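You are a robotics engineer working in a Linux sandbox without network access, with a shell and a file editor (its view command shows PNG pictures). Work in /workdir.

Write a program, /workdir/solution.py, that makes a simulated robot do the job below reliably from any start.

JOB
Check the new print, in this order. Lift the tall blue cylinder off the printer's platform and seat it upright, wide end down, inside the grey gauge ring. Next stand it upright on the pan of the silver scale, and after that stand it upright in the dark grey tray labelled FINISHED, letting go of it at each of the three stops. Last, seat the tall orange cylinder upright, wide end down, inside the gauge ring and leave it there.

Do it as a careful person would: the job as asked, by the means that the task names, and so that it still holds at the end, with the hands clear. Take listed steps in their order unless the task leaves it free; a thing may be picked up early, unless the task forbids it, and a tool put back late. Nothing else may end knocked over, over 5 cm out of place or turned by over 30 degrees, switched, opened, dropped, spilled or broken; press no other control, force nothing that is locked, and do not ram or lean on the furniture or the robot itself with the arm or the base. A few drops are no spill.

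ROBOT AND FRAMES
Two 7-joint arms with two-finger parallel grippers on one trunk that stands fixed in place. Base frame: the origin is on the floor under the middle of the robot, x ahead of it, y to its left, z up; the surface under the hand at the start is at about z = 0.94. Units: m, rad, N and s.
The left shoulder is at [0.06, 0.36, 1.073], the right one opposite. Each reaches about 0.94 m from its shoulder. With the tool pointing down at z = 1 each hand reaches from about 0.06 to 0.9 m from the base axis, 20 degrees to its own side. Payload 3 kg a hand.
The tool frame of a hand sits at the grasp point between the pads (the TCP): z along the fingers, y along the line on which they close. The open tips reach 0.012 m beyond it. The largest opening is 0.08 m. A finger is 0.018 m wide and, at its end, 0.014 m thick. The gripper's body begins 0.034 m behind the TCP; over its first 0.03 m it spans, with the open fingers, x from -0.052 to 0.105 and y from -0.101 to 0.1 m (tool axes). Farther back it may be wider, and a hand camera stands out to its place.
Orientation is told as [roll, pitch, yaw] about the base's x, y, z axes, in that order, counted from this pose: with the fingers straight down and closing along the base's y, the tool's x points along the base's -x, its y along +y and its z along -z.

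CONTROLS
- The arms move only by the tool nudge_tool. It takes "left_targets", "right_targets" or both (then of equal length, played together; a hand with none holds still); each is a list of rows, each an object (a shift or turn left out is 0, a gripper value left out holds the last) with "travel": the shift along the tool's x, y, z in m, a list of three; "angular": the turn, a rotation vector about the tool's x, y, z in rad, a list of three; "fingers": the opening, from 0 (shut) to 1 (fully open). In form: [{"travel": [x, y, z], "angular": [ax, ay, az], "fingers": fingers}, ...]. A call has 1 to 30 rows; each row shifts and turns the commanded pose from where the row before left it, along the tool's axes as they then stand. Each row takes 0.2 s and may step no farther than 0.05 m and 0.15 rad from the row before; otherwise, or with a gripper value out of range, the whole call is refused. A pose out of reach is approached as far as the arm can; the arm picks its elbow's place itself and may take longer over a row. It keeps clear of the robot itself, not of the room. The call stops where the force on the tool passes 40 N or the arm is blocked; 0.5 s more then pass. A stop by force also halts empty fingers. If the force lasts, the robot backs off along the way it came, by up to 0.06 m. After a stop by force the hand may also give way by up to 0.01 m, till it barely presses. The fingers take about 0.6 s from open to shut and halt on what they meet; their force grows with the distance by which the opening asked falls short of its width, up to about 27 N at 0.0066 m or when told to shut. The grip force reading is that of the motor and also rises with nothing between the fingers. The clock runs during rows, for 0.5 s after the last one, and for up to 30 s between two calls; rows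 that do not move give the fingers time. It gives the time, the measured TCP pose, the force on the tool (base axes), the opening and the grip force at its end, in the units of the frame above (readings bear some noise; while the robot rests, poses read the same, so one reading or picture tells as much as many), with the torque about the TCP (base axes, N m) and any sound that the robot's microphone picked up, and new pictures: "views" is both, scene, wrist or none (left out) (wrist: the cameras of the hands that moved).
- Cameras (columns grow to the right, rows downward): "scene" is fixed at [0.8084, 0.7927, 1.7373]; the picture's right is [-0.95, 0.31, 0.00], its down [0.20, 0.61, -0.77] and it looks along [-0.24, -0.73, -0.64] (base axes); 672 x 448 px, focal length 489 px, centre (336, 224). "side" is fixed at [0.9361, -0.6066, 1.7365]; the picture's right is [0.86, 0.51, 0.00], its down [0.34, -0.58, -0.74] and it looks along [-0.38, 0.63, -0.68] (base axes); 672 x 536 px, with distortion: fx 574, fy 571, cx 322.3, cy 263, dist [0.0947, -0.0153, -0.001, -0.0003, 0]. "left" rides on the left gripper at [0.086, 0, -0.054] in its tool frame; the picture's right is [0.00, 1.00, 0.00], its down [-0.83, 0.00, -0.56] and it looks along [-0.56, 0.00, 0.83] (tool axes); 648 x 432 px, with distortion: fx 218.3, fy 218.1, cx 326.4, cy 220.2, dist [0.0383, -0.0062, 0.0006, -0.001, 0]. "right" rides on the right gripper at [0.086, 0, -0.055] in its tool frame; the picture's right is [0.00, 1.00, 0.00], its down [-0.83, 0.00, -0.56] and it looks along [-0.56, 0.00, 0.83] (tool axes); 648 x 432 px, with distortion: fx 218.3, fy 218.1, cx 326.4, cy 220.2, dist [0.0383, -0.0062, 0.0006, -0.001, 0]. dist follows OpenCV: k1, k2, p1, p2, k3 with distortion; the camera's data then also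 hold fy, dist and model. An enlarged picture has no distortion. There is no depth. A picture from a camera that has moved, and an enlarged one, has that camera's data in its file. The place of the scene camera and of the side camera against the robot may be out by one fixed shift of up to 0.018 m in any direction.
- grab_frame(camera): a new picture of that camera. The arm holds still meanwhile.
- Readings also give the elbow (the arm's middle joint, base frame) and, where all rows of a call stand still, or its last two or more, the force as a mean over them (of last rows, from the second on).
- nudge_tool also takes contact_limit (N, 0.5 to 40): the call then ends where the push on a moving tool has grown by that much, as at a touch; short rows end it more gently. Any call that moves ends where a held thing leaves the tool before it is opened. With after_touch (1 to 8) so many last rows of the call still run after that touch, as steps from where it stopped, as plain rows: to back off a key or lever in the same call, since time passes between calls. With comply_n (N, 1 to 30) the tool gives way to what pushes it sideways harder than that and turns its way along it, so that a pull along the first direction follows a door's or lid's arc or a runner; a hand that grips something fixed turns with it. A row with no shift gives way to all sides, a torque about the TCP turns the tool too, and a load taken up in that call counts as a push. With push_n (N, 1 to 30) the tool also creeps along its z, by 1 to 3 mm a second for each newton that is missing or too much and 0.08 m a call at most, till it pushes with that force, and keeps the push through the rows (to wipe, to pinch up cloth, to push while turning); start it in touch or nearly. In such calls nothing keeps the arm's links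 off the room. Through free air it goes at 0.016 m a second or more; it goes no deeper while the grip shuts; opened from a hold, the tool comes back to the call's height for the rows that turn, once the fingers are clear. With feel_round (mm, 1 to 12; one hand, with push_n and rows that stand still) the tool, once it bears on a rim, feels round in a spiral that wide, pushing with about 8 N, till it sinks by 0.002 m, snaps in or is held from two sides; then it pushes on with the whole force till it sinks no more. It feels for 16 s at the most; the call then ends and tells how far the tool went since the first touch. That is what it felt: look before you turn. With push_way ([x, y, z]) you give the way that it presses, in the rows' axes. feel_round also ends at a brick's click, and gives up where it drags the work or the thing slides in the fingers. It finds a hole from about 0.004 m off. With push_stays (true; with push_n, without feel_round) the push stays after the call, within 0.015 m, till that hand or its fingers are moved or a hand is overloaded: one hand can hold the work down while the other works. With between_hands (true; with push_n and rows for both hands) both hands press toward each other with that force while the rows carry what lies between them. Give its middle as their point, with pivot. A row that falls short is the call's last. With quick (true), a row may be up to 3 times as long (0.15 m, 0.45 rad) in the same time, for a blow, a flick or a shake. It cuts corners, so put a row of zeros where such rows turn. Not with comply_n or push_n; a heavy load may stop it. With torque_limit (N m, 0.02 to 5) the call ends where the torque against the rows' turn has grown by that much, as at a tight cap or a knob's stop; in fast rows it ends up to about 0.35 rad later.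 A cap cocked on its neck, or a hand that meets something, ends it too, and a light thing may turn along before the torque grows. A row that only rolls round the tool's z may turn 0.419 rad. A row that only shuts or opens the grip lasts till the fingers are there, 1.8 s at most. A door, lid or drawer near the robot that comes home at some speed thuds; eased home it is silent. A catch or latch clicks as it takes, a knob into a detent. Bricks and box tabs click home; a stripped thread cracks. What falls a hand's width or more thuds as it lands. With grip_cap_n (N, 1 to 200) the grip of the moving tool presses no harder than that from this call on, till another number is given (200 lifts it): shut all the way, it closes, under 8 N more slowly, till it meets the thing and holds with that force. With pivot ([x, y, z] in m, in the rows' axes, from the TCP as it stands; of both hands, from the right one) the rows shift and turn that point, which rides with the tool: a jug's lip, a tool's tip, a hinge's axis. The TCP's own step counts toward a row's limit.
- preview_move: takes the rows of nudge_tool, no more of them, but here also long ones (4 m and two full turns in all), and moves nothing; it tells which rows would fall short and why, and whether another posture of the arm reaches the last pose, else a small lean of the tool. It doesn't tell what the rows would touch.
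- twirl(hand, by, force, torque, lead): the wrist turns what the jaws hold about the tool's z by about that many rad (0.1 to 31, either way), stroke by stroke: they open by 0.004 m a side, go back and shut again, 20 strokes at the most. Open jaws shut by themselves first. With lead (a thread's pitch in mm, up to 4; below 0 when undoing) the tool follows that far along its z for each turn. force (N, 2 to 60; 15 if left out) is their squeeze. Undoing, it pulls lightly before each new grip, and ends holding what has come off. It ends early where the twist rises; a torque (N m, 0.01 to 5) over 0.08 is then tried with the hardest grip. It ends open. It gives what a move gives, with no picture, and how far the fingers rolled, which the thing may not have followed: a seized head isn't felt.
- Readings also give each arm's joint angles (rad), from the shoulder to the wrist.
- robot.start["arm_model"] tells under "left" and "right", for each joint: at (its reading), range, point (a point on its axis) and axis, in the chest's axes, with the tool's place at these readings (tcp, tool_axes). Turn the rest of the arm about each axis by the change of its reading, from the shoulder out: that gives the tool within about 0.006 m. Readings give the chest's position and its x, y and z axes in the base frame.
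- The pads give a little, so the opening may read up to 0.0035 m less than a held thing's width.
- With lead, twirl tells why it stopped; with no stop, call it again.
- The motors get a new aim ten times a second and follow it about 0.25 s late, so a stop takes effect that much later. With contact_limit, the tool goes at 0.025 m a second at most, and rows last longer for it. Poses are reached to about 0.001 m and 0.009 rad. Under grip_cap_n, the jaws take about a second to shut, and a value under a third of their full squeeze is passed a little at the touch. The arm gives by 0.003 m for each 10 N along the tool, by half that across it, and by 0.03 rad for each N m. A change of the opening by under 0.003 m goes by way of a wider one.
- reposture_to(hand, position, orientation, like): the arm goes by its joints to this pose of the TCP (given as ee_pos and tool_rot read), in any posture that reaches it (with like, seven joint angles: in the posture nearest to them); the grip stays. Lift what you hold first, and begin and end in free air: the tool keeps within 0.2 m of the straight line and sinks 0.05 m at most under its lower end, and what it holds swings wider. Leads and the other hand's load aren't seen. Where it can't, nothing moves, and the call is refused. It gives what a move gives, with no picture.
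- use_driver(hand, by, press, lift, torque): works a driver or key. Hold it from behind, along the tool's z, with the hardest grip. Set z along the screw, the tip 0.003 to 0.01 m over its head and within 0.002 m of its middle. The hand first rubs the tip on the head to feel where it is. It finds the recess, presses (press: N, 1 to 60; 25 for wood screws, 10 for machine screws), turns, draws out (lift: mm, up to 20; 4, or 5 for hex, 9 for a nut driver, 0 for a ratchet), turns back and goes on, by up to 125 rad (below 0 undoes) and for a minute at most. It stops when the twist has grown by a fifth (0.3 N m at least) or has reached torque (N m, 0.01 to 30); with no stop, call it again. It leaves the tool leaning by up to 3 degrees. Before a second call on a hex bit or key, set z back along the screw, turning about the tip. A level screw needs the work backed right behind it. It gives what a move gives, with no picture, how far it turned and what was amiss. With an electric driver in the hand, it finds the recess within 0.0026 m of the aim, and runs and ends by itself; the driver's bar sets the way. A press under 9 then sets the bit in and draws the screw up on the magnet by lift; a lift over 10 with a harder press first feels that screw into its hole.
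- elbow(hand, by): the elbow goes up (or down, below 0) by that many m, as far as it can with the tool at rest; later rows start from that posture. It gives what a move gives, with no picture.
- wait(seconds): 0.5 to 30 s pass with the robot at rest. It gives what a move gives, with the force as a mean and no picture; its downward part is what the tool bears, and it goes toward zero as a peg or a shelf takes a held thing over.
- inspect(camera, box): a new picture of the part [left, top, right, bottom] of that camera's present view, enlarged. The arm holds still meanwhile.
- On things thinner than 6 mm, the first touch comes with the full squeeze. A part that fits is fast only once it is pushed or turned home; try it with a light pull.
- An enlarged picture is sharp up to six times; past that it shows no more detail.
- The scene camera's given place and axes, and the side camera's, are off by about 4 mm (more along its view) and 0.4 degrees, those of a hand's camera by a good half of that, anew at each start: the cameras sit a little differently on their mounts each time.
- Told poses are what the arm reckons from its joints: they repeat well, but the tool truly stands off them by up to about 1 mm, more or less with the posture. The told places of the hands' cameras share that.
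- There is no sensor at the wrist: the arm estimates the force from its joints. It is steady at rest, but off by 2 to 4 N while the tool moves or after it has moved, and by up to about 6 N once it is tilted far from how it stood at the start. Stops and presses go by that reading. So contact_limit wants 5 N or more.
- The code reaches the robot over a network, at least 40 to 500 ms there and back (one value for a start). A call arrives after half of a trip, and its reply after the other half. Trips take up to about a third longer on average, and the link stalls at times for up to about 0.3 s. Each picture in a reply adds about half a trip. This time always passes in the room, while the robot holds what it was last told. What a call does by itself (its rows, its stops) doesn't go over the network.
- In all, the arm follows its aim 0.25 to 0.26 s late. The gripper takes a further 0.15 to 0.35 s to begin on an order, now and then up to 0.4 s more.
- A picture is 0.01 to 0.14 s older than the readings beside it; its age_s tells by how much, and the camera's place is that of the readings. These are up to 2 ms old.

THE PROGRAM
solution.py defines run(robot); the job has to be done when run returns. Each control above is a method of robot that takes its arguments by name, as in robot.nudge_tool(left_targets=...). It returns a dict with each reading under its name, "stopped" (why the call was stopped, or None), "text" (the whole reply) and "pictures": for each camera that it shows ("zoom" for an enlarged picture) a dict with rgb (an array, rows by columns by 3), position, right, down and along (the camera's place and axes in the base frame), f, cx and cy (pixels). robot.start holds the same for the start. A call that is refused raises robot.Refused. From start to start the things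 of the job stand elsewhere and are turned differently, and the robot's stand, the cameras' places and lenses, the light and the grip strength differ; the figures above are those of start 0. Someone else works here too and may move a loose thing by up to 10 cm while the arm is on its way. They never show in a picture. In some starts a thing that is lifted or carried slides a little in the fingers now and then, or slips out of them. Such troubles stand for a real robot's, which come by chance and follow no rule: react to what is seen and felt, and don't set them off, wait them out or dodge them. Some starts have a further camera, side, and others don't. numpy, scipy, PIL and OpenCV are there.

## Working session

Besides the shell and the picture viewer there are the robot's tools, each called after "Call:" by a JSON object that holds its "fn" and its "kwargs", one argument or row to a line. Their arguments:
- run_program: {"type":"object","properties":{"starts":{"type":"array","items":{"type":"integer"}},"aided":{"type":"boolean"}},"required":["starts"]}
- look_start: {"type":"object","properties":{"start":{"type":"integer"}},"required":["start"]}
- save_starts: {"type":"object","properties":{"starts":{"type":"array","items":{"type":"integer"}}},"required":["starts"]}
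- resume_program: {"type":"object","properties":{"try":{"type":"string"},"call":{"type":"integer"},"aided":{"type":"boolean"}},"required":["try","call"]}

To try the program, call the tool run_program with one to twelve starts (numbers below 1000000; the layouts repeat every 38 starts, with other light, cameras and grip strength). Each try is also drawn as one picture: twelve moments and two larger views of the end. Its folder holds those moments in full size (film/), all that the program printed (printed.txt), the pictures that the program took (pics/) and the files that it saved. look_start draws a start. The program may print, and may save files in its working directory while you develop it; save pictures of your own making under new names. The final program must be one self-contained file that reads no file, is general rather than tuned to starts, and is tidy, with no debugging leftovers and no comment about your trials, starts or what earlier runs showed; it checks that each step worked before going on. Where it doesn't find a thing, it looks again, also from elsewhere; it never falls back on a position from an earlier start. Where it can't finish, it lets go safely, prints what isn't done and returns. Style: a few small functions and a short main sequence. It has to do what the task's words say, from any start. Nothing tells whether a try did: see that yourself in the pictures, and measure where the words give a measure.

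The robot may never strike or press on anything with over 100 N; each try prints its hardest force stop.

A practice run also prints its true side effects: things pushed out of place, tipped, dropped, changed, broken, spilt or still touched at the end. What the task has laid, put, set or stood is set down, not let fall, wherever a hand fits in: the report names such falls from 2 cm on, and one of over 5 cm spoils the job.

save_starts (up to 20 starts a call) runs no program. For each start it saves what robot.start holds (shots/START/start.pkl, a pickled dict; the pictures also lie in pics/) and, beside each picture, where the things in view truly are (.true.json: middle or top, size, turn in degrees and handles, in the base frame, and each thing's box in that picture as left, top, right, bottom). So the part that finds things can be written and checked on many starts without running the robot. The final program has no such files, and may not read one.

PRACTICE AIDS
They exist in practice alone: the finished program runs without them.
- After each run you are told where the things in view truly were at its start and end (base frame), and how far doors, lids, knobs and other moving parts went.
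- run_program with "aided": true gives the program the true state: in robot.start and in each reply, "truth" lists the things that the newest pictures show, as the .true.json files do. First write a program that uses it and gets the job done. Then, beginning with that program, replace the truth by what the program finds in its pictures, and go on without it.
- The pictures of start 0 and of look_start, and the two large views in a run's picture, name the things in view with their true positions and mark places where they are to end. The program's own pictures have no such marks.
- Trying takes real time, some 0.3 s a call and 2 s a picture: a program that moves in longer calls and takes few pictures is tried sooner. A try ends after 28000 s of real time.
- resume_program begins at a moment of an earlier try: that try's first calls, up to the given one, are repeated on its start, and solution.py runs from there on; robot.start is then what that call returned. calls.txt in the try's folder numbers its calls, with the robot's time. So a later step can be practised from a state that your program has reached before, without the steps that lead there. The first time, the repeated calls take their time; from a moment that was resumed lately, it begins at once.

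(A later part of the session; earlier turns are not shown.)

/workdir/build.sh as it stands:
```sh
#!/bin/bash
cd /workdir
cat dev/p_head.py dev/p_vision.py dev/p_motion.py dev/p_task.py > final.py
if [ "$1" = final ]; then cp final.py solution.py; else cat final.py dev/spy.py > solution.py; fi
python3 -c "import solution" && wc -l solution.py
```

```bash
cd /workdir && cat dev/p_motion.py dev/p_task.py && cat dev/spy.py
```

```text
# ---------------------------------------------------------------- the hands

# Boxes (low corner, high corner) round fingers, gripper and wrist, and round a cylinder.
HAND_BOXES = np.array([[[-0.01, -0.056, -0.034], [0.01, 0.056, 0.012]],
                       [[-0.052, -0.101, -0.13], [0.105, 0.101, -0.034]],
                       [[-0.07, -0.1, -0.3], [0.15, 0.1, -0.13]]])
CYLINDER_BOX = np.array([[[-FOOT_R, -FOOT_R, 0], [FOOT_R, FOOT_R, HEIGHT]]])


class Setback(Exception):
    """A step didn't work out and has to be begun anew."""


class Hand:
    """One arm with its gripper."""

    def __init__(self, robot, name):
        self.robot, self.name, self.reply = robot, name, robot.start
        self.side = 1 if name == "left" else -1
        self.shoulder = np.add(robot.start["chest position"], robot.start["arm_model"][name]["point"][1])
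        self.home = frame((0.4, 0.48 * self.side, 1.35), -10 * self.side, 180)
        self.held = None  # the colour of the cylinder in the fingers
        self.hold = None  # the tool's pose in that cylinder's frame

    def pose(self):
        pose = frame(self.reply[f"{self.name}_ee_pos"], pitch=180)
        pose[:3, :3] = Rotation.from_euler("xyz", self.reply[f"{self.name}_tool_rot"]).as_matrix() @ pose[:3, :3]
        return pose

    def load(self):
        """The pose of the cylinder in the fingers."""
        return self.pose() @ inv(self.hold)

    def short_of(self, pose):
        return np.linalg.norm(self.pose()[:3, 3] - pose[:3, 3])

    def parked(self):
        return self.short_of(self.home) < 0.02

    def width(self):
        return self.reply[f"{self.name}_gripper_width"]

    def rows(self, poses, step, turn):
        way = between([self.pose(), *poses], step, turn)
        return [{"travel": s[:3, 3].tolist(), "angular": Rotation.from_matrix(s[:3, :3]).as_rotvec().tolist()}
                for s in (inv(a) @ b for a, b in zip(way, way[1:]))]

    def nudge(self, rows, **options):
        """Play rows; tells whether they were stopped."""
        for first in range(0, len(rows), 30):
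            self.reply = self.robot.nudge_tool(**{f"{self.name}_targets": rows[first:first + 30]}, **options)
            if self.held and self.width() < STEM_R:
                colour, self.held = self.held, None
                raise Setback(f"the {colour} cylinder slipped out of the fingers")
            if self.reply["stopped"]:
                return True
        return False

    def go(self, *poses, step=0.035, turn=0.12):
        """Move through free air."""
        if self.nudge(self.rows(poses, step, turn)) or self.short_of(poses[-1]) > 0.012:
            raise Setback(f"the {self.name} hand didn't get where it should")

    def back_off(self, length):
        """Draw the hand back along its fingers, as far as it can."""
        self.nudge(self.rows([self.pose() @ up(-length)], 0.02, 0.12))

    def feel(self, *poses, step=0.0025):
        """Move slowly; tells whether a touch ended the move."""
        return self.nudge(self.rows(poses, step, 0.03), contact_limit=6)

    def reaches(self, poses):
        reply = self.robot.preview_move(**{f"{self.name}_targets": self.rows(poses, 0.3, 0.8)})
        return "every row is in reach" in reply["text"]

    def squeeze(self, force=200, rows=1):
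        self.nudge([{"fingers": 0.0}] * rows, grip_cap_n=force)

    def open(self):
        self.held = None
        if self.width() < 0.075:
            self.nudge([{"fingers": 1.0}])


def distance(boxes, pose, points):
    """The least distance of points from boxes that ride with a pose."""
    local = apply(inv(pose), points)[:, None]
    return np.linalg.norm(np.maximum(np.maximum(boxes[:, 0] - local, local - boxes[:, 1]), 0), axis=2).min()


# ---------------------------------------------------------------- the workplace

BODY = circles([(FOOT_R, 0), (FOOT_R, 0.012)] + [(STEM_R, h) for h in np.linspace(0.05, HEIGHT, 5)], 12)
OTHER = {"blue": "orange", "orange": "blue"}
KEEP_OUT = {**BOXES, "ring": (0.09, 0.09), "blue": (0.16, 0.16), "orange": (0.16, 0.16)}  # sizes from above
OVERHEAD = TABLE + 0.29  # at this height of the tool a held cylinder passes over a standing one

# Places to look from: x, y towards the hand's own side, z and the hand's tilt.
LOOKOUTS = [(0.38, 0.2, 1.35, 0), (0.52, 0.2, 1.3, 20), (0.56, 0.3, 1.33, -15), (0.32, 0.05, 1.28, 0)]


class Cell:
    """The robot's hands and cameras, and where things were last seen."""

    def __init__(self, robot):
        self.robot = robot
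        self.hands = [Hand(robot, "right"), Hand(robot, "left")]
        self.gains = {camera: colour_gain(pic) for camera, pic in robot.start["pictures"].items()}
        self.seen = {}

    def holder(self):
        return next((hand for hand in self.hands if hand.held), None)

    def picture(self, camera):
        return balanced(self.robot.grab_frame(camera=camera)["pictures"][camera], self.gains[camera])

    def close_up(self, camera, pic, points):
        """An enlarged picture of the part of a view in which points lie."""
        pixels, size = project(pic, points), np.array(pic["rgb"].shape[1::-1])
        low, high = np.clip(pixels.min(0) - 10, 0, size - 40), np.clip(pixels.max(0) + 10, 40, size)
        box = np.r_[low, np.maximum(high, low + 40)].astype(int).tolist()
        return balanced(self.robot.inspect(camera=camera, box=box)["pictures"]["zoom"], self.gains[camera])

    def spot_cylinder(self, camera, pic, colour):
        for guess in find_cylinders(pic, colour, self.seen.get(colour))[:4]:
            zoom = self.close_up(camera, pic, apply(guess, BODY))
            for give in (UPRIGHT, LYING) if stands(guess) else (LYING,):
                pose = refit_cylinder(zoom, colour, guess, give)
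                if pose is not None and plausible(pic, pose, colour, 0.025):
                    return pose
        return None

    def look(self, camera, *names):
        """Note where a camera sees things; gives the names of those that it doesn't see."""
        pic = self.picture(camera)
        poses = {name: self.spot_cylinder(camera, pic, name) if name in COLOURS
                 else find_flat(pic, name, self.seen.get(name)) for name in names}
        self.seen.update({name: pose for name, pose in poses.items() if pose is not None})
        return [name for name in names if poses[name] is None]

    def viewpoints(self):
        """Cameras to look through: the hands' as they stand, then led elsewhere, then the fixed ones."""
        yield from (hand.name for hand in sorted(self.hands, key=Hand.parked))
        for x, y, z, tilt in [] if self.holder() else LOOKOUTS:
            for hand in self.hands:
                self.withdraw()
                self.travel(hand, frame((x, y * hand.side, z), 0, 180 - tilt))
                yield hand.name
        self.withdraw()
        yield from (camera for camera in ("scene", "side") if camera in self.gains)

    def survey(self, names, also=(), cameras=None):
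        """Look until the named things are found; those under also are noted where they show."""
        for camera in cameras or self.viewpoints():
            names = [name for name in self.look(camera, *dict.fromkeys([*names, *also])) if name in names]
            if not names:
                return
        raise Setback(f"can't find: {', '.join(names)}")

    def confirm(self, name, allowed, **how):
        """Look at a thing again, and see that nothing has moved."""
        before = dict(self.seen)
        self.survey([name], **how)
        for thing, pose in before.items():
            if apart(pose, self.seen[thing]) > allowed or stands(pose) != stands(self.seen[thing]):
                raise Setback(f"not where it was: {thing}")

    def measure_ring(self, hand):
        """The exact pose of the ring, as the hand's camera sees it."""
        points = apply(self.seen["ring"], circles([(RING_R + 0.005, 0)]))
        zoom = self.close_up(hand.name, self.picture(hand.name), points)
        for shift in (0, -0.003, 0.003):
            pose = refit_ring(zoom, self.seen["ring"] @ up(shift))
            if pose is not None:
                return pose
        raise Setback("can't make out the ring's bore")

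    def measure_hold(self, hand):
        """See how the cylinder sits in the fingers now."""
        pic = self.picture(hand.name)
        for swing in (0, 25, -25, 50):
            guess = hand.pose() @ frame(pitch=swing) @ inv(hand.hold)
            zoom = self.close_up(hand.name, pic, apply(guess, BODY * 1.2 - [0, 0, 0.02]))
            pose = refit_cylinder(zoom, hand.held, guess, HELD)
            if pose is not None and np.linalg.norm((inv(pose) @ hand.pose())[:2, 3]) < STEM_R:
                hand.hold = inv(pose) @ hand.pose()
                return
        raise Setback(f"can't see how the {hand.held} cylinder is held")

    def clearance(self, tools, colours, hold=None):
        """How near the hand, and a cylinder in it, come to the named cylinders at these tool poses."""
        points = np.vstack([[0, 0, -9]] + [apply(self.seen[c], BODY) for c in colours if c in self.seen])
        gaps = [distance(HAND_BOXES, tool, points) for tool in tools]
        if hold is not None:
            gaps += [distance(CYLINDER_BOX, tool @ inv(hold), points) for tool in tools]
        return min(gaps)

    def room(self, colour, points):
        """How far points lie from all things but that cylinder, as seen from above."""
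        return min(distance(np.outer([-0.5, 0.5], [*KEEP_OUT[name], 2])[None], pose, points)
                   for name, pose in self.seen.items() if name != colour)

    def travel(self, hand, target):
        """Go straight to a pose, or over the top where a cylinder is in the way."""
        ends = [hand.pose(), target]
        others, hold = ([OTHER[hand.held]], hand.hold) if hand.held else (COLOURS, None)
        needed = min(0.03, self.clearance(ends, others, hold) - 0.002)
        if self.clearance(between(ends, 0.02, 0.1), others, hold) < needed:
            hand.go(*(up(max(OVERHEAD - end[2, 3], 0)) @ end for end in ends))
        hand.go(target)

    def withdraw(self):
        """Open the empty hands and park them."""
        for hand in self.hands:
            if not hand.held and not hand.parked():
                hand.open()
                if hand.pose()[2, 3] < TABLE + 0.2 or hand.pose()[0, 3] > 0.7:
                    hand.back_off(0.08)
                self.travel(hand, hand.home)


# ---------------------------------------------------------------- planning

GRIP_AT = 0.112  # over the foot; lower down, the cylinder's top would meet the gripper's body
CARRY = TABLE + 0.07  # the height of the foot on its way
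TURNS = range(-90, 91, 10)
DROOP = 28  # the lean at which a cylinder comes to hang in a light grip
HANG_TILT = 20  # the angle between hand and cylinder once a fallen one has been righted

# Into the ring: the foot's far edge dips in and draws the ring round it, then the cylinder rights itself.
# Each row gives that edge's shift past the bore's wall, its depth under the rim, and the cylinder's lean.
SEATING = [(-0.006, -0.008, 12), (-0.006, 0.003, 12), (0.003, 0.003, 12), (0.005, 0.003, 0), (0.005, 0.025, 0)]


def grip(tilt):
    """The tool's pose on the stem, in the cylinder's frame."""
    return frame((0, 0, GRIP_AT), 0, 180 - tilt)


def place_of(goal, pose):
    """Where the foot is to stand on a thing with that pose."""
    return apply(pose, [PAN_AT * (goal == "scale"), 0, FLOOR[goal] - RIM[goal]])


def aligned(pose, yaw):
    """The nearest yaw at which the fingers close squarely on a cylinder's stem."""
    return yaw if stands(pose) else yaw + (bearing(pose[:3, 2]) - yaw + 90) % 180 - 90


def pick_route(cell, colour, yaw, tilt):
    """Tool poses for taking a cylinder: two to look from, the grasp, and the way out.

    It is taken by the stem, or by the foot if it lies where the fingers don't fit beside the stem.
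    """
    pose = cell.seen[colour]
    grasp = frame(apply(pose, [0, 0, GRIP_AT]), aligned(pose, yaw), 180 - tilt)
    lift = max(0.02, CARRY + GRIP_AT - grasp[2, 3])
    if not stands(pose) and cell.room(colour, apply(grasp, [[0, -0.033, 0], [0, 0.033, 0]])) < 0.02:
        grasp[:3, 3], lift = apply(up(0.008) @ pose, [0, 0, 0.007]), 0.05
    way_out = [up(lift) @ grasp]
    if on_platform(pose):
        way_out.append(frame(apply(frame(yaw=yaw), [-0.2, 0, 0])) @ way_out[0])
    return [grasp @ up(-0.14), grasp @ up(-0.06), grasp, *way_out]


def place_route(goal, spot, hold, side=0):
    """Tool poses for setting a cylinder down: one to look from, one above the spot, and the way down."""
    above = up(CARRY - spot[2, 3]) @ spot
    back = 0.002 * (180 - lean(hold)) + (0.02 if goal == "ring" else 0.06)
    way = [spot @ up(0.016), spot @ up(-0.016)]
    if goal == "ring":
        rim = spot @ up(RIM[goal] - FLOOR[goal])
        way = [rim @ frame((FOOT_R + past, 0, -depth), 0, tip) @ frame((-FOOT_R, 0, 0))
               for past, depth, tip in SEATING]
    return [pose @ hold for pose in (above @ frame((-back, 0.12 * side, 0)), above, *way)]


def strain(cell, hand, route, colour, hold):
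    """A price for coming close to the other cylinder or to the end of the arm's reach."""
    stretch = max(np.linalg.norm(apply(tool, [0, 0, -0.21]) - hand.shoulder) for tool in route)
    gap = cell.clearance(route, [OTHER[colour]], hold)
    return 60 * max(0.045 - gap, 0) + 10 * (gap == 0) + 25 * max(stretch - 0.73, 0)


def ways_to_pick(cell, hand, colour, tilt):
    """The price and the yaw of each way to take a cylinder, the best first."""
    pose, ways = cell.seen[colour], []
    radial = bearing(pose[:3, 3] - hand.shoulder)
    for turn in TURNS if stands(pose) and not on_platform(pose) else [0]:
        yaw = aligned(pose, radial + turn)
        route = pick_route(cell, colour, yaw, tilt)
        ways.append((strain(cell, hand, route, colour, inv(pose) @ route[2]) + abs(yaw - radial) / 100, yaw))
    return sorted(ways)


def ways_to_place(cell, hand, colour, goal, hold):
    """The price, the yaw and the side to look from for each way to set a cylinder down, the best first."""
    foot = place_of(goal, cell.seen[goal])
    radial = bearing(foot - hand.shoulder)
    return sorted((strain(cell, hand, place_route(goal, frame(foot, radial + turn), hold, side), colour, hold)
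                   + abs(turn) / 100 + 0.05 * (side == hand.side), radial + turn, side)
                  for turn in TURNS for side in (1, -1))


def tilts(pose):
    """The hand's leans that suit a cylinder; in the printer it has to stay under the gantry."""
    if on_platform(pose):
        return (45, 50, 55, 60) if stands(pose) else ()
    return (0, 10, 20, 30, 40, 50) if stands(pose) else (0, 15)


def plan(cell, colour, goal):
    """The hand, its yaw and its tilt with which to take a cylinder so that it can reach the goal."""
    start, foot, options = cell.seen[colour], place_of(goal, cell.seen[goal]), []
    for hand in cell.hands:
        for tilt in tilts(start):
            hold = grip(tilt if stands(start) else HANG_TILT)
            taking, yaw = ways_to_pick(cell, hand, colour, tilt)[0]
            putting, end_yaw, side = ways_to_place(cell, hand, colour, goal, hold)[0]
            route = pick_route(cell, colour, yaw, tilt) + place_route(goal, frame(foot, end_yaw), hold, side)
            options.append((taking + putting + tilt / 100 + max(tilt - 45, 0) / 10, hand, yaw, tilt, route))
    for price, hand, yaw, tilt, route in sorted(options, key=lambda option: option[0]):
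        if price < 6 and hand.reaches(route):
            return hand, yaw, tilt
    raise Setback(f"no hand can bring the {colour} cylinder to the {goal}")


def free_shift(cell, hand):
    """The least shift that brings the held cylinder over a clear part of the bench."""
    axis = apply(hand.load(), [[0, 0, h] for h in (0, HEIGHT / 2, HEIGHT)])
    shifts = (np.r_[[x, y] - axis[1, :2], 0] for x in np.arange(0.3, 0.6, 0.02) for y in np.arange(-0.24, 0.44, 0.02))
    return frame(min(shifts, key=lambda s: np.linalg.norm(s) + 20 * max(0.065 - cell.room(hand.held, axis + s), 0)))


# ---------------------------------------------------------------- the steps

STEPS = [("blue", "ring"), ("blue", "scale"), ("blue", "tray"), ("orange", "ring")]


def by_foot(pose, grasp):
    return (inv(pose) @ grasp)[2, 3] < HEIGHT / 2


def pick(cell, hand, colour, yaw, tilt):
    """Take a cylinder, looking twice on the way in, and lift it clear."""
    for stage, (allowed, also) in enumerate(((0.04, [OTHER[colour]]), (0.012, []))):
        cell.travel(hand, pick_route(cell, colour, yaw, tilt)[stage])
        cell.confirm(colour, allowed, also=also, cameras=[hand.name])
    pose = cell.seen[colour]
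    _, near, grasp, *way_out = pick_route(cell, colour, yaw, tilt)
    if not stands(pose) and not by_foot(pose, grasp):
        hand.nudge([{"fingers": 0.65}])
    if hand.feel(near, grasp, step=0.005):
        if hand.short_of(grasp) > 0.012:
            raise Setback(f"the fingers met something on the way to the {colour} cylinder")
        hand.back_off(0.002)
    hand.squeeze()
    if hand.width() < STEM_R:
        raise Setback(f"the fingers missed the {colour} cylinder")
    hand.held, hand.hold = colour, grip(tilt) if stands(pose) else inv(pose) @ grasp
    hand.go(way_out[0], step=0.008)
    if on_platform(pose):
        hand.go(way_out[1])


def let_hang(cell, hand):
    """Ease the grip on a cylinder that was taken lying, so that its foot swings down."""
    yaw = bearing(hand.pose()[:3, 1]) - 90
    droop = np.clip(np.degrees(np.arcsin(hand.load()[:3, 2] @ frame(yaw=yaw)[:3, 0])), -DROOP, DROOP)
    hand.squeeze(force=2, rows=10)
    hand.go(frame(hand.pose()[:3, 3], yaw, 180 - HANG_TILT + droop), turn=0.06)
    hand.squeeze(rows=3)
    hand.hold = grip(HANG_TILT)
    cell.measure_hold(hand)


def fetch(cell, colour, goal):
    """Find a cylinder and take it with the hand that suits; gives that hand."""
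    cell.survey([name for name in KEEP_OUT if name == colour or name not in cell.seen], also=[goal, OTHER[colour]])
    cell.withdraw()
    hand, yaw, tilt = plan(cell, colour, goal)
    pick(cell, hand, colour, yaw, tilt)
    if by_foot(hand.load(), hand.pose()):
        put_aside(cell)
        raise Setback(f"the fallen {colour} cylinder had to be moved into the open first")
    if not stands(hand.load()):
        let_hang(cell, hand)
    return hand


def sight(cell, hand, goal, attempt):
    """Look at the goal from close by; gives the pose in which the held cylinder is to stand there."""
    ways = ways_to_place(cell, hand, hand.held, goal, hand.hold)
    ways = [way for way in ways if way[0] < ways[0][0] + 0.4]
    _, yaw, side = ways[attempt % len(ways)]
    cell.travel(hand, place_route(goal, frame(place_of(goal, cell.seen[goal]), yaw), hand.hold, side)[0])
    cell.confirm(goal, 0.04, also=[OTHER[hand.held]])
    return frame(place_of(goal, cell.measure_ring(hand) if goal == "ring" else cell.seen[goal]), yaw)


def set_down(cell, hand, goal, spot):
    """Lower the held cylinder until it rests on the spot."""
    cell.travel(hand, place_route(goal, spot, hand.hold)[1])
    cell.measure_hold(hand)
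    _, above, entry, *way = place_route(goal, spot, hand.hold)
    touched = hand.feel(above, entry, step=0.005) or hand.feel(*way)
    if not touched or abs(hand.load()[2, 3] - spot[2, 3]) > (0.006 if goal == "ring" else 0.012):
        hand.go(above, step=0.008)
        raise Setback(f"the {hand.held} cylinder didn't come to rest on the {goal}")


def let_go(cell, hand):
    cell.seen[hand.held] = hand.load()
    hand.open()
    hand.back_off(0.14)


def put_aside(cell):
    """Set a cylinder that is still in a hand down on the bench, as it is held."""
    hand = cell.holder()
    if hand:
        cell.travel(hand, free_shift(cell, hand) @ hand.pose())
        hand.feel(up(TABLE + 0.012 - hand.pose()[2, 3]) @ hand.pose())
        let_go(cell, hand)


def check(cell, colour, goal):
    """See that the cylinder stands where the goal wants it."""
    cell.survey([colour, goal])
    offset = cell.seen[colour][:3, 3] - place_of(goal, cell.seen[goal])
    centred = np.linalg.norm(offset[:2]) < (0.014 if goal == "ring" else 0.03)
    if not (stands(cell.seen[colour]) and centred and offset[2] < 0.014):
        raise Setback(f"the {colour} cylinder doesn't stand on the {goal}")


def transfer(cell, colour, goal, attempt):
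    """One try at taking a cylinder to a goal and letting go of it there; every fourth takes it anew."""
    if attempt % 4 == 3:
        put_aside(cell)
    cell.withdraw()
    hand = cell.holder() or fetch(cell, colour, goal)
    set_down(cell, hand, goal, sight(cell, hand, goal, attempt))
    let_go(cell, hand)
    check(cell, colour, goal)


def succeeds(step, cell, *arguments):
    try:
        step(cell, *arguments)
        return True
    except (Setback, cell.robot.Refused) as setback:
        print(f"Setback: {setback}.")
        return False


def accomplish(cell, colour, goal):
    return any(succeeds(transfer, cell, colour, goal, attempt) for attempt in range(10))


def run(robot):
    cell = Cell(robot)
    left = list(STEPS)
    while left and accomplish(cell, *left[0]):
        left.pop(0)
    if not left and not (succeeds(check, cell, "blue", "tray") or accomplish(cell, "blue", "tray")):
        left = [("blue", "tray")]
    succeeds(put_aside, cell)
    succeeds(Cell.withdraw, cell)
    for colour, goal in left:
        print(f"Not done: the {colour} cylinder to the {goal}.")


# ======== DEV ONLY ========
import time as _t, pickle as _pk, traceback as _tb
np.set_printoptions(precision=1, suppress=True, linewidth=200)
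_FROM = 1
_L = []; _V = []; _S = dict(n=0, t=0., truth={}, pic=None)
def _log(*a): _L.append(f"[{_S['n']} {_S['t']:.0f}s] " + " ".join(str(x) for x in a))
def _f(v, k=1e3): return "(" + ",".join(f"{x*k:.1f}" for x in v) + ")"
def _note(r):
    if 'time_s' in r: _S['t'] = r['time_s']
    if r.get('pictures') and 'truth' in r:
        if 'zoom' not in r['pictures']: _S['truth'] = {}
        for t in r['truth']:
            if t['name'] == 'cylinder': _S['truth'].setdefault('cyl', []).append(t)
            elif 'top' in t: _S['truth'][{'gauge ring': 'ring', 'bench scale pan': 'scale', 'finished tray': 'tray'}.get(t['name'], t['name'])] = t
def _err(name, pose):
    T = _S['truth']
    if name in COLOURS:
        c = apply(pose, [0, 0, .069])
        if 'cyl' not in T: return ''
        t = min(T['cyl'], key=lambda t: np.linalg.norm(c - t['centre']))
        return f"err{_f(c - t['centre'])} " + (f"truetilt {t['tilt']}" if t['tilt'] else '')
    return f"err{_f(place_of(name, pose) - T[name]['top'])}" if name in T else ''
class _Spy:
    def __init__(s, robot):
        s._r = robot; s.start = dict(robot.start); s.Refused = robot.Refused
        if 'scene' not in (s.start.get('pictures') or {}):
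            _S['resumed'] = True
            s.start['pictures'] = {c: robot.grab_frame(camera=c)['pictures'][c] for c in ('left', 'right', 'scene')}
    def __getattr__(s, k):
        f = getattr(s._r, k)
        def g(**a):
            _S['n'] += 1
            r = f(**a); _note(r)
            if k in ('grab_frame', 'inspect'): _S['pic'] = next(iter(r['pictures'].values()))
            if k == 'preview_move' and 'every row is in reach' not in r['text']: _log('  preview', r['text'][:160].replace('\n', ' '))
            if k in ('nudge_tool', 'reposture_to'):
                h = a.get('hand') or ('left' if 'left_targets' in a else 'right')
                snd = {x: y for x, y in r.items() if 'sound' in x}
                if r['stopped'] or 'contact_limit' in a or snd or 'grip_cap_n' in a or abs(r[h + '_gripper_width'] - _S.get(h, .08)) > .002 and r[h + '_gripper_width'] < .075: _log('  move', h, _f(r[h + '_ee_pos']), 'F', _f(r[h + '_wrist_force'], 1), 'w', r[h + '_gripper_width'], (r['stopped'] or '').replace('stopped in row','STOP').replace('the force on the tool changed by as much as was asked','touch')[:90], snd or '')
                _S[h] = r[h + '_gripper_width']
            return r
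        return g
def _wrap(owner, name, after):
    f = getattr(owner, name) if owner else globals()[name]
    def g(*a, **k):
        t = _t.process_time(); r = f(*a, **k); after(r, _t.process_time() - t, *a); return r
    setattr(owner, name, g) if owner else globals().__setitem__(name, g)
def _keep(**k): _V.append(dict(k, truth=dict(_S['truth']), call=_S['n']))
def _a_look(r, dt, c, cam, *names):
    _log('look', cam, ' '.join(f"{n}:" + ('NONE' if n in r else _f(c.seen[n][:3, 3]) + (f' lean{lean(c.seen[n]):.0f} ' if n in COLOURS and lean(c.seen[n]) > 1 else ' ') + _err(n, c.seen[n])) for n in names), f'{dt:.1f}s')
_wrap(Cell, 'look', _a_look)
_wrap(Cell, 'measure_ring', lambda r, dt, c, h: _log('ring', None if r is None else _f(r[:3, 3]) + _err('ring', r)))
_wrap(Cell, 'measure_hold', lambda r, dt, c, h: _log('hold', 'tcp in cyl', _f(h.hold[:3, 3]), f'tilt {np.degrees(np.arctan2(h.hold[0, 2], -h.hold[2, 2])):.1f} lean {lean(h.load()):.1f}', _err(h.held, h.load())))
_wrap(None, 'plan', lambda r, dt, c, col, goal: _log('PLAN', col, goal, r[0].name, f'tilt {r[2]:.0f} yaw {r[1]:.0f} {dt:.1f}s'))
_wrap(None, 'set_down', lambda r, dt, c, h, goal, *a: _log('set_down', 'foot', _f(h.load()[:3, 3]), f'yaw {bearing(h.load()[:, 0]):.0f} clear {c.clearance([h.pose()], [OTHER[h.held]], h.hold):.3f}'))
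_wrap(None, 'refit_cylinder', lambda r, dt, pic, col, guess, *a: _keep(pic=pic, kind='cyl', colour=col, guess=guess, args=a, out=r))
_wrap(None, 'refit_ring', lambda r, dt, pic, guess: _keep(pic=pic, kind='ring', guess=guess, out=r))
_wrap(None, 'find_cylinders', lambda r, dt, pic, col, last=None: _keep(pic=pic, kind='find', colour=col, last=last, out=r))
_wrap(None, 'find_flat', lambda r, dt, pic, name, last=None: _keep(pic=pic, kind='flat', name=name, last=last, out=r))
_INJECT = None
if _INJECT:
    _sight = sight
    def sight(cell, hand, goal, attempt):
        if 'rng' not in _S:
            _S['rng'] = rng = np.random.default_rng(int(abs(cell.robot.start['pictures']['scene']['rgb'].astype(int).sum())) + _INJECT)
            _S['when'] = [STEPS[i] for i in rng.choice(len(STEPS), min(2, len(STEPS)), replace=False)]
        rng = _S['rng']
        if (hand.held, goal) in _S['when']:
            _S['when'].remove((hand.held, goal))
            a, b = hand.pose(), hand.pose(); b[:2, 3] = cell.seen[goal][:2, 3]; b[2, 3] = CARRY + GRIP_AT
            way = between([a, b], .02, .1); k = rng.integers(len(way)); m = way[k]
            if cell.clearance(way[:k + 1], [OTHER[hand.held]], hand.hold) > .02:
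                hand.go(m); t = rng.uniform(0, 360); c = m @ inv(hand.hold)
                tip = frame(m[:3, 3], t, rng.uniform(12, 25)) @ frame(yaw=-t) @ frame(-m[:3, 3]) @ m
                hand.nudge(hand.rows([tip], .03, .12)); _log('INJECT drop', hand.held, goal, _f(m[:3, 3]), f'dir {t:.0f}')
                hand.held = None; hand.nudge([{'fingers': 1.0}] * 4); raise Setback('injected drop')
        return _sight(cell, hand, goal, attempt)
_print = print
def print(*a): _log('PRINT', *a); _print(*a)
_run = run
def run(robot):
    try:
        if 'scene' not in (robot.start.get('pictures') or {}): STEPS[:] = STEPS[_FROM:]
        _run(_Spy(robot))
    except Exception: _log(_tb.format_exc()); _print(_tb.format_exc()[-600:])
    finally:
        _log('END'); open('log.txt', 'w').write('\n'.join(_L) + '\n'); _pk.dump(_V, open('fits.pkl', 'wb'))
```

```bash
cd /workdir && sed -i 's/^_INJECT = None/_INJECT = 1/' dev/spy.py && ./build.sh && grep -n "^_INJECT" solution.py
```

```text
952 solution.py
925:_INJECT = 1
```

Call:
{"fn": "run_program", "kwargs": {
  "starts": [15,16,17,19],
  "aided": true
}}

```text
start 15: the program ran to its end; ended at 210 s after 143 calls; force stops 0; side effects: blue cylinder tipped; blue cylinder was dropped, not set down; cylinder was let fall 13 cm into its place; picture: runs/022_start15/film.png
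truly, at the start (base frame, m): cylinder middle [0.91, -0.167, 1.113], turned 90.0 degrees; gauge ring top [0.58, 0.02, 0.946], turned 90.0 degrees; bench scale pan top [0.462, -0.15, 0.958], turned 90.0 degrees; finished tray top [0.564, 0.243, 0.944], turned 43.0 degrees; cylinder middle [0.378, 0.138, 1.009], turned -24.0 degrees; bench scale middle [0.48, -0.15, 0.949], turned 90.0 degrees; bench scale tare button middle [0.566, -0.095, 0.959], slid to -0.0 (shut 0.0, open 0.002); finished tray middle [0.564, 0.243, 0.957], turned 43.0 degrees; gauge ring middle [0.58, 0.02, 0.952], turned 90.0 degrees; cube with shifted layers middle [0.731, 0.327, 0.952], turned 136.0 degrees
truly, at the end (base frame, m): cylinder middle [0.715, -0.139, 0.964], turned 33.0 degrees; gauge ring top [0.58, 0.02, 0.946], turned 90.0 degrees; bench scale pan top [0.462, -0.15, 0.958], turned 90.0 degrees; finished tray top [0.564, 0.243, 0.944], turned 43.0 degrees; cylinder middle [0.378, 0.138, 1.009], turned -24.0 degrees
truly, parts that move: bench scale tare button slides from 0 (shut) to 2 (open) mm: -0 at the start, -0 to -0 on the way, -0 at the end; filament feed lever turns from 0 (shut) to 60 (open) degrees: -0 at the start, -0 to -0 on the way, -0 at the end; print head slides from -5 (shut) to 125 (open) mm: -0 at the start, -0 to -0 on the way, -0 at the end; print platform slides from 0 (shut) to 160 (open) mm: 0 at the start, 0 to 0 on the way, 0 at the end; upright cable chain slides from -2 (shut) to 168 (open) mm: 0 at the start, 0 to 0 on the way, 0 at the end; printer gantry slides from 0 (shut) to 168 (open) mm: 0 at the start, 0 to 0.1 on the way, 0.1 at the end; printer stop key slides from 0 (shut) to 3 (open) mm: -0 at the start, -0 to -0 on the way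, -0 at the end; printer heat key slides from 0 (shut) to 3 (open) mm: -0 at the start, -0 to -0 on the way, -0 at the end
Setback: injected drop.
Setback: can't find: blue.
Setback: can't find: blue.
Setback: can't find: blue.
Setback: can't find: blue.
Setback: can't find: blue.
Setback: can't find: blue.
Setback: can't find: blue.
Setback: can't find: blue.
Setback: can't find: blue.
Not done: the blue cylinder to the ring.
Not done: the blue cylinder to the scale.
Not done: the blue cylinder to the tray.
Not done: the orange cylinder to the ring.

start 16: the program ran to its end; ended at 199 s after 115 calls; force stops 7, the hardest at 51 N; side effects: blue cylinder tipped; blue cylinder was dropped, not set down; cylinder was let fall 13 cm into its place; picture: runs/022_start16/film.png
truly, at the start (base frame, m): cylinder middle [0.96, -0.267, 1.113], turned 90.0 degrees; gauge ring top [0.63, -0.08, 0.946], turned 90.0 degrees; bench scale pan top [0.512, -0.25, 0.958], turned 90.0 degrees; finished tray top [0.649, 0.077, 0.944], turned -170.0 degrees; cylinder middle [0.616, 0.258, 1.009], turned 3.0 degrees; bench scale middle [0.53, -0.25, 0.949], turned 90.0 degrees; bench scale tare button middle [0.616, -0.195, 0.959], slid to -0.0 (shut 0.0, open 0.002); finished tray middle [0.649, 0.077, 0.957], turned -170.0 degrees; cube with shifted layers middle [0.781, 0.227, 0.952], turned 136.0 degrees; glue stick cap middle [0.89, 0.235, 1.022], turned -100.0 degrees
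truly, at the end (base frame, m): cylinder middle [0.818, -0.243, 0.964], turned 55.0 degrees; gauge ring top [0.63, -0.08, 0.946], turned 90.0 degrees; bench scale pan top [0.512, -0.25, 0.958], turned 90.0 degrees; finished tray top [0.649, 0.077, 0.944], turned -170.0 degrees; cylinder middle [0.616, 0.258, 1.009], turned 3.0 degrees
truly, parts that move: bench scale tare button slides from 0 (shut) to 2 (open) mm: -0 at the start, -0 to -0 on the way, -0 at the end; print head slides from -5 (shut) to 125 (open) mm: -0 at the start, -0 to -0 on the way, -0 at the end; filament feed lever turns from 0 (shut) to 60 (open) degrees: -0 at the start, -0 to -0 on the way, -0 at the end; print platform slides from 0 (shut) to 160 (open) mm: 0 at the start, 0 to 1.8 on the way, 0.5 at the end; upright cable chain slides from -2 (shut) to 168 (open) mm: 0 at the start, 0 to 0.2 on the way, 0.2 at the end; printer gantry slides from 0 (shut) to 168 (open) mm: 0 at the start, 0 to 0.1 on the way, 0.1 at the end; printer stop key slides from 0 (shut) to 3 (open) mm: -0 at the start, -0 to -0 on the way, -0 at the end; printer heat key slides from 0 (shut) to 3 (open) mm: -0 at the start, -0 to -0 on the way, -0 at the end
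Setback: injected drop.
Setback: can't find: blue.
Setback: the right hand didn't get where it should.
Setback: the right hand didn't get where it should.
Setback: the right hand didn't get where it should.
Setback: the right hand didn't get where it should.
Setback: can't find: blue.
Setback: the right hand didn't get where it should.
Setback: the right hand didn't get where it should.
Setback: the right hand didn't get where it should.
Not done: the blue cylinder to the ring.
Not done: the blue cylinder to the scale.
Not done: the blue cylinder to the tray.
Not done: the orange cylinder to the ring.

start 17: the program ran to its end; ended at 296 s after 156 calls; force stops 0; side effects: none; picture: runs/022_start17/film.png
truly, at the start (base frame, m): cylinder middle [0.86, -0.217, 1.113], turned 90.0 degrees; gauge ring top [0.53, -0.03, 0.946], turned 90.0 degrees; bench scale pan top [0.412, -0.2, 0.958], turned 90.0 degrees; finished tray top [0.541, 0.235, 0.944], turned -67.0 degrees; cylinder middle [0.314, 0.246, 1.009], turned 135.0 degrees; bench scale tare button middle [0.516, -0.145, 0.959], slid to -0.0 (shut 0.0, open 0.002); finished tray middle [0.541, 0.235, 0.957], turned -67.0 degrees; bench scale middle [0.43, -0.2, 0.949], turned 90.0 degrees; print platform middle [0.86, -0.217, 1.036], slid to 0.0 (shut 0.0, open 0.16); glue stick cap middle [0.79, 0.285, 1.022], turned -100.0 degrees; filament feed lever middle [0.935, -0.196, 1.361], turned to -0.0 degrees (shut 0.0, open 60.0); cube with shifted layers middle [0.681, 0.277, 0.952], turned 136.0 degrees; print head middle [0.954, -0.173, 1.289], slid to -0.0 (shut -0.005, open 0.125); end of the filament strand middle [0.935, -0.163, 1.38], turned 90.0 degrees; gauge ring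 middle [0.53, -0.03, 0.952], turned 90.0 degrees; upright cable chain middle [0.929, -0.094, 1.155], slid to 0.0 (shut -0.002, open 0.168)
truly, at the end (base frame, m): cylinder middle [0.539, 0.236, 1.013], turned 152.0 degrees; gauge ring top [0.541, -0.024, 0.946], turned 91.0 degrees; bench scale pan top [0.412, -0.2, 0.958], turned 90.0 degrees; finished tray top [0.541, 0.235, 0.944], turned -67.0 degrees; cylinder middle [0.541, -0.024, 1.015], turned 120.0 degrees; cone middle [0.533, 0.635, 0.971], turned 136.0 degrees
truly, parts that move: bench scale tare button slides from 0 (shut) to 2 (open) mm: -0 at the start, -0 to -0 on the way, -0 at the end; print platform slides from 0 (shut) to 160 (open) mm: 0 at the start, 0 to 0 on the way, 0 at the end; filament feed lever turns from 0 (shut) to 60 (open) degrees: -0 at the start, -0 to -0 on the way, -0 at the end; print head slides from -5 (shut) to 125 (open) mm: -0 at the start, -0 to -0 on the way, -0 at the end; upright cable chain slides from -2 (shut) to 168 (open) mm: 0 at the start, 0 to 0 on the way, 0 at the end; printer print key slides from 0 (shut) to 3 (open) mm: -0 at the start, -0 to -0 on the way, -0 at the end; printer home key slides from 0 (shut) to 3 (open) mm: -0 at the start, -0 to -0 on the way, -0 at the end; printer stop key slides from 0 (shut) to 3 (open) mm: -0 at the start, -0 to -0 on the way, -0 at the end
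Setback: injected drop.
Setback: injected drop.

start 19: the program ran to its end; ended at 282 s after 157 calls; force stops 0; side effects: none; picture: runs/022_start19/film.png
truly, at the start (base frame, m): cylinder middle [0.96, -0.217, 1.113], turned 90.0 degrees; gauge ring top [0.63, -0.03, 0.946], turned 90.0 degrees; bench scale pan top [0.512, -0.2, 0.958], turned 90.0 degrees; finished tray top [0.647, 0.132, 0.944], turned 178.0 degrees; cylinder middle [0.395, 0.211, 1.009], turned -167.0 degrees; bench scale middle [0.53, -0.2, 0.949], turned 90.0 degrees; finished tray middle [0.647, 0.132, 0.957], turned 178.0 degrees; bench scale tare button middle [0.616, -0.145, 0.959], slid to -0.0 (shut 0.0, open 0.002); cube with shifted layers middle [0.781, 0.277, 0.952], turned 136.0 degrees; gauge ring middle [0.63, -0.03, 0.952], turned 90.0 degrees; glue stick cap middle [0.89, 0.285, 1.022], turned -100.0 degrees
truly, at the end (base frame, m): cylinder middle [0.648, 0.126, 1.013], turned 117.0 degrees; gauge ring top [0.642, -0.024, 0.946], turned 91.0 degrees; bench scale pan top [0.512, -0.2, 0.958], turned 90.0 degrees; finished tray top [0.647, 0.132, 0.944], turned 178.0 degrees; cylinder middle [0.643, -0.024, 1.015], turned 169.0 degrees
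truly, parts that move: bench scale tare button slides from 0 (shut) to 2 (open) mm: -0 at the start, -0 to -0 on the way, -0 at the end; print head slides from -5 (shut) to 125 (open) mm: -0 at the start, -0 to -0 on the way, -0 at the end; filament feed lever turns from 0 (shut) to 60 (open) degrees: -0 at the start, -0 to -0 on the way, -0 at the end; print platform slides from 0 (shut) to 160 (open) mm: 0 at the start, 0 to 0 on the way, 0 at the end; upright cable chain slides from -2 (shut) to 168 (open) mm: 0 at the start, 0 to 0 on the way, 0 at the end; printer gantry slides from 0 (shut) to 168 (open) mm: 0 at the start, 0 to 0.1 on the way, 0.1 at the end; printer stop key slides from 0 (shut) to 3 (open) mm: -0 at the start, -0 to -0 on the way, -0 at the end; printer heat key slides from 0 (shut) to 3 (open) mm: -0 at the start, -0 to -0 on the way, -0 at the end
Setback: injected drop.
Setback: injected drop.
```

```bash
cd /workdir && cut -c1-220 runs/022_start15/log.txt | head -60; echo; cut -c1-220 runs/022_start16/log.txt | head -70
```

```text
[5 4s] look right scale:(475.0,-152.5,958.0) err(-5.0,-2.5,0.0) tray:(555.0,237.5,975.0) err(-9.0,-5.5,0.0) ring:(575.0,20.0,964.0) err(-5.0,0.0,0.0) blue:(904.8,-168.2,1047.4) err(-5.3,-1.0,3.4)  orange:NONE 7.5s
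[7 4s] look left orange:(377.3,139.4,939.6) err(-0.4,1.4,-0.4)  ring:(577.5,22.5,964.0) err(-2.5,2.5,0.0) 1.9s
[8 4s] PLAN blue ring right tilt 45 yaw 13 0.4s
[12 19s] look right blue:(902.3,-170.1,1046.4) err(-7.8,-2.8,2.4)  orange:NONE 3.2s
[15 24s] look right blue:(902.7,-169.9,1046.3) err(-7.4,-2.5,2.3)  0.9s
[16 28s]   move right (901.7,-169.7,1159.2) F (0.6,-2.9,1.8) w 0.08  
[17 30s]   move right (902.2,-169.7,1158.5) F (-0.4,-1.7,1.3) w 0.0316  
[21 38s] INJECT drop blue ring (623.9,-61.7,1142.1) dir 288
[22 40s] PRINT Setback: injected drop.
[26 44s] look right blue:(663.4,-90.5,973.1) lean96 err(-4.1,-0.9,1.4) truetilt 97 ring:(575.0,20.0,964.0) err(-5.0,0.0,0.0) orange:NONE 2.3s
[27 44s] PLAN blue ring right tilt 15 yaw -46 0.2s
[30 52s] look right blue:(660.9,-88.0,978.4) lean98 err(-6.0,2.4,5.3) truetilt 97 orange:NONE 1.1s
[32 55s] look right blue:NONE 0.4s
[32 55s] PRINT Setback: can't find: blue.
[37 61s] look right blue:(662.8,-91.0,974.3) lean97 err(-4.5,-1.3,2.5) truetilt 97 ring:(575.0,20.0,964.0) err(-5.0,0.0,0.0) orange:NONE 2.1s
[38 61s] PLAN blue ring right tilt 15 yaw -46 0.1s
[41 67s] look right blue:(660.8,-88.1,978.4) lean98 err(-6.0,2.3,5.4) truetilt 97 orange:NONE 0.9s
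[44 70s] look right blue:NONE 0.8s
[44 70s] PRINT Setback: can't find: blue.
[50 76s] look right blue:(662.8,-90.7,973.9) lean96 err(-4.6,-1.1,2.1) truetilt 97 ring:(575.0,20.0,964.0) err(-5.0,0.0,0.0) orange:NONE 4.2s
[51 76s] PLAN blue ring right tilt 15 yaw -46 0.2s
[54 85s] look right blue:(660.9,-88.0,978.6) lean98 err(-5.9,2.5,5.5) truetilt 97 orange:NONE 1.3s
[56 88s] look right blue:NONE 0.4s
[56 88s] PRINT Setback: can't find: blue.
[61 94s] look right blue:(662.2,-91.1,974.4) lean97 err(-5.0,-1.3,2.5) truetilt 97 ring:(575.0,20.0,964.0) err(-5.0,0.0,0.0) orange:NONE 2.4s
[62 94s] PLAN blue ring right tilt 15 yaw -46 0.2s
[65 101s] look right blue:(660.7,-87.9,978.4) lean98 err(-6.1,2.6,5.3) truetilt 97 orange:NONE 1.4s
[68 103s] look right blue:NONE 1.1s
[68 103s] PRINT Setback: can't find: blue.
[72 111s] look right blue:(662.3,-91.1,974.5) lean97 err(-5.0,-1.3,2.6) truetilt 97 ring:(575.0,20.0,964.0) err(-5.0,0.0,0.0) orange:NONE 1.5s
[73 111s] PLAN blue ring right tilt 15 yaw -46 0.2s
[79 117s] look right blue:(661.0,-88.3,977.8) lean97 err(-5.8,2.2,4.8) truetilt 97 orange:NONE 3.4s
[81 123s] look right blue:NONE 0.4s
[81 123s] PRINT Setback: can't find: blue.
[88 129s] look right blue:(663.4,-90.6,973.9) lean96 err(-4.1,-1.1,2.3) truetilt 97 ring:(575.0,20.0,964.0) err(-5.0,0.0,0.0) orange:NONE 4.7s
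[89 129s] PLAN blue ring right tilt 15 yaw -46 0.1s
[92 139s] look right blue:(660.8,-88.0,978.5) lean98 err(-6.0,2.5,5.4) truetilt 97 orange:NONE 1.1s
[94 142s] look right blue:NONE 0.3s
[94 142s] PRINT Setback: can't find: blue.
[101 148s] look right blue:(663.4,-90.5,973.5) lean96 err(-4.2,-1.0,1.9) truetilt 97 ring:(575.0,20.0,964.0) err(-5.0,0.0,0.0) orange:NONE 4.9s
[102 148s] PLAN blue ring right tilt 15 yaw -46 0.2s
[105 158s] look right blue:(661.0,-87.8,978.5) lean98 err(-5.8,2.6,5.4) truetilt 97 orange:NONE 1.2s
[107 161s] look right blue:NONE 0.4s
[107 161s] PRINT Setback: can't find: blue.
[115 167s] look right blue:(663.4,-90.5,973.2) lean96 err(-4.2,-1.1,1.6) truetilt 97 ring:(575.0,20.0,964.0) err(-5.0,0.0,0.0) orange:NONE 7.0s
[116 167s] PLAN blue ring right tilt 15 yaw -46 0.2s
[122 179s] look right blue:(661.3,-88.1,978.1) lean97 err(-5.5,2.3,5.1) truetilt 97 orange:NONE 2.5s
[125 183s] look right blue:NONE 1.1s
[125 183s] PRINT Setback: can't find: blue.
[131 190s] look right blue:(662.9,-91.2,973.8) lean96 err(-4.6,-1.6,2.1) truetilt 97 ring:(575.0,20.0,964.0) err(-5.0,0.0,0.0) orange:NONE 3.6s
[132 190s] PLAN blue ring right tilt 15 yaw -46 0.2s
[138 198s] look right blue:(661.2,-88.6,977.9) lean97 err(-5.6,1.8,5.0) truetilt 97 orange:NONE 2.9s
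[141 203s] look right blue:NONE 0.9s
[141 203s] PRINT Setback: can't find: blue.
[143 210s] PRINT Not done: the blue cylinder to the ring.
[143 210s] PRINT Not done: the blue cylinder to the scale.
[143 210s] PRINT Not done: the blue cylinder to the tray.
[143 210s] PRINT Not done: the orange cylinder to the ring.
[143 210s] END

[5 6s] look right scale:(532.5,-250.0,958.0) err(2.5,-0.0,0.0) tray:(647.5,70.0,975.0) err(-1.5,-7.0,0.0) ring:(630.0,-82.5,964.0) err(0.0,-2.5,0.0) blue:(962.5,-267.6,1043.3) err(2.5,-0.4,-0.7)  orange:(618.2,258.8,938.
[6 6s]   preview right hand would fall short: row 5 (row 5: the arm is stretched; short by 0.01 m and 0.0 rad; another posture of the arm reaches the last pose)
[7 6s] PLAN blue ring right tilt 50 yaw 6 0.4s
[10 17s] look right blue:(961.7,-266.8,1043.6) err(1.7,0.1,-0.4)  orange:NONE 1.5s
[13 21s] look right blue:(961.7,-267.0,1043.5) err(1.8,-0.0,-0.5)  1.0s
[14 25s]   move right (962.1,-267.4,1154.7) F (-2.2,-0.1,0.5) w 0.08  
[15 27s]   move right (961.9,-267.1,1155.0) F (-3.1,-0.1,1.4) w 0.0321  
[19 35s] INJECT drop blue ring (681.3,-161.5,1142.8) dir 150
[20 37s] PRINT Setback: injected drop.
[24 40s] look right blue:(760.8,-208.9,972.0) lean97 err(1.9,-0.4,-0.9) truetilt 97 ring:(630.0,-85.0,964.0) err(0.0,-5.0,0.0) orange:(618.3,258.3,937.6) err(2.3,0.5,-2.4)  2.3s
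[25 40s] PLAN blue ring right tilt 15 yaw -30 0.1s
[30 48s] look right blue:NONE orange:NONE 5.0s
[30 48s] PRINT Setback: can't find: blue.
[35 59s] look right blue:(761.4,-208.7,971.8) lean98 err(2.7,0.4,-1.7) truetilt 97 ring:(630.0,-82.5,964.0) err(0.0,-2.5,0.0) orange:(618.3,258.6,938.0) err(2.3,0.8,-2.0)  2.1s
[36 59s] PLAN blue ring right tilt 15 yaw -30 0.2s
[39 67s] look right blue:(760.0,-207.9,971.9) lean97 err(0.8,0.3,-1.0) truetilt 97 orange:NONE 1.1s
[40 70s]   move right (836.4,-252.3,1050.2) F (-5.1,-0.1,3.8) w 0.0798 STOP 3 (right hand): the force on the tool passed its limit at 50 N (the readings are from 
[40 70s] PRINT Setback: the right hand didn't get where it should.
[45 76s] look right blue:(761.4,-208.4,971.4) lean98 err(2.9,0.8,-2.1) truetilt 97 ring:(630.0,-82.5,964.0) err(0.0,-2.5,0.0) orange:(618.2,258.7,937.7) err(2.2,0.9,-2.3)  2.3s
[46 76s] PLAN blue ring right tilt 15 yaw -30 0.2s
[49 84s] look right blue:(759.6,-207.9,972.2) lean97 err(0.5,0.3,-0.8) truetilt 97 orange:NONE 1.3s
[50 87s]   move right (833.4,-250.7,1047.3) F (-7.8,1.6,2.0) w 0.0795 STOP 3 (right hand): the force on the tool passed its limit at 50 N (the readings are from 
[50 87s] PRINT Setback: the right hand didn't get where it should.
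[55 93s] look right blue:(761.1,-208.8,971.9) lean97 err(2.2,-0.3,-0.9) truetilt 97 ring:(630.0,-82.5,964.0) err(0.0,-2.5,0.0) orange:(618.4,258.4,937.9) err(2.4,0.7,-2.1)  2.6s
[56 93s] PLAN blue ring right tilt 15 yaw -30 0.2s
[59 102s] look right blue:(759.8,-207.8,971.8) lean98 err(0.7,0.3,-1.2) truetilt 97 orange:NONE 1.2s
[60 105s]   move right (832.6,-253.0,1047.9) F (-7.2,-1.0,1.1) w 0.0795 STOP 3 (right hand): the force on the tool passed its limit at 40 N (the readings are from 
[60 105s] PRINT Setback: the right hand didn't get where it should.
[65 111s] look right blue:(761.4,-208.5,971.3) lean98 err(2.9,0.8,-2.3) truetilt 97 ring:(630.0,-82.5,964.0) err(0.0,-2.5,0.0) orange:(618.5,258.8,937.4) err(2.5,1.1,-2.6)  2.5s
[66 111s] PLAN blue ring right tilt 15 yaw -30 0.2s
[69 118s] look right blue:(759.8,-207.7,972.0) lean97 err(0.7,0.5,-1.0) truetilt 97 orange:NONE 1.3s
[70 122s]   move right (839.3,-250.5,1051.6) F (-4.1,1.3,4.4) w 0.08 STOP 3 (right hand): the force on the tool passed its limit at 50 N (the readings are from 
[70 122s] PRINT Setback: the right hand didn't get where it should.
[75 128s] look right blue:(761.6,-208.9,971.7) lean98 err(3.1,0.4,-1.8) truetilt 97 ring:(630.0,-82.5,964.0) err(0.0,-2.5,0.0) orange:(618.6,258.5,937.7) err(2.7,0.9,-2.3)  2.3s
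[76 128s] PLAN blue ring right tilt 15 yaw -30 0.1s
[81 136s] look right blue:NONE orange:NONE 4.8s
[81 136s] PRINT Setback: can't find: blue.
[86 147s] look right blue:(761.5,-208.6,971.3) lean97 err(2.6,-0.1,-1.6) truetilt 97 ring:(630.0,-82.5,964.0) err(0.0,-2.5,0.0) orange:(618.5,258.6,937.7) err(2.6,1.0,-2.3)  1.8s
[87 147s] PLAN blue ring right tilt 15 yaw -30 0.1s
[90 154s] look right blue:(759.7,-207.9,971.9) lean97 err(0.7,0.2,-1.0) truetilt 97 orange:NONE 1.2s
[91 157s]   move right (839.2,-251.7,1051.0) F (-4.5,-1.4,3.9) w 0.0798 STOP 3 (right hand): the force on the tool passed its limit at 50 N (the readings are from 
[91 157s] PRINT Setback: the right hand didn't get where it should.
[96 163s] look right blue:(761.7,-208.6,971.4) lean98 err(3.2,0.7,-2.2) truetilt 97 ring:(630.0,-82.5,964.0) err(0.0,-2.5,0.0) orange:(618.5,258.8,937.5) err(2.6,1.3,-2.5)  2.0s
[97 163s] PLAN blue ring right tilt 15 yaw -29 0.1s
[102 171s] look right blue:(760.3,-208.2,971.5) lean97 err(1.2,0.0,-1.3) truetilt 97 orange:NONE 2.9s
[103 176s]   move right (841.4,-252.4,1052.1) F (-3.9,-0.7,5.7) w 0.0799 STOP 3 (right hand): the force on the tool passed its limit at 45 N (the readings are from 
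[103 176s] PRINT Setback: the right hand didn't get where it should.
[108 181s] look right blue:(761.9,-208.2,971.1) lean98 err(3.2,0.9,-2.3) truetilt 97 ring:(630.0,-82.5,964.0) err(0.0,-2.5,0.0) orange:(618.4,258.9,937.8) err(2.5,1.4,-2.2)  2.6s
[109 181s] PLAN blue ring right tilt 15 yaw -30 0.2s
[112 189s] look right blue:(759.7,-208.1,972.1) lean97 err(0.6,0.1,-0.9) truetilt 97 orange:NONE 1.5s
[113 192s]   move right (839.2,-250.6,1052.1) F (-2.3,-0.3,5.0) w 0.08 STOP 3 (right hand): the force on the tool passed its limit at 51 N (the readings are from 
[113 192s] PRINT Setback: the right hand didn't get where it should.
[115 198s] PRINT Not done: the blue cylinder to the ring.
[115 198s] PRINT Not done: the blue cylinder to the scale.
[115 198s] PRINT Not done: the blue cylinder to the tray.
[115 198s] PRINT Not done: the orange cylinder to the ring.
[115 198s] END
```

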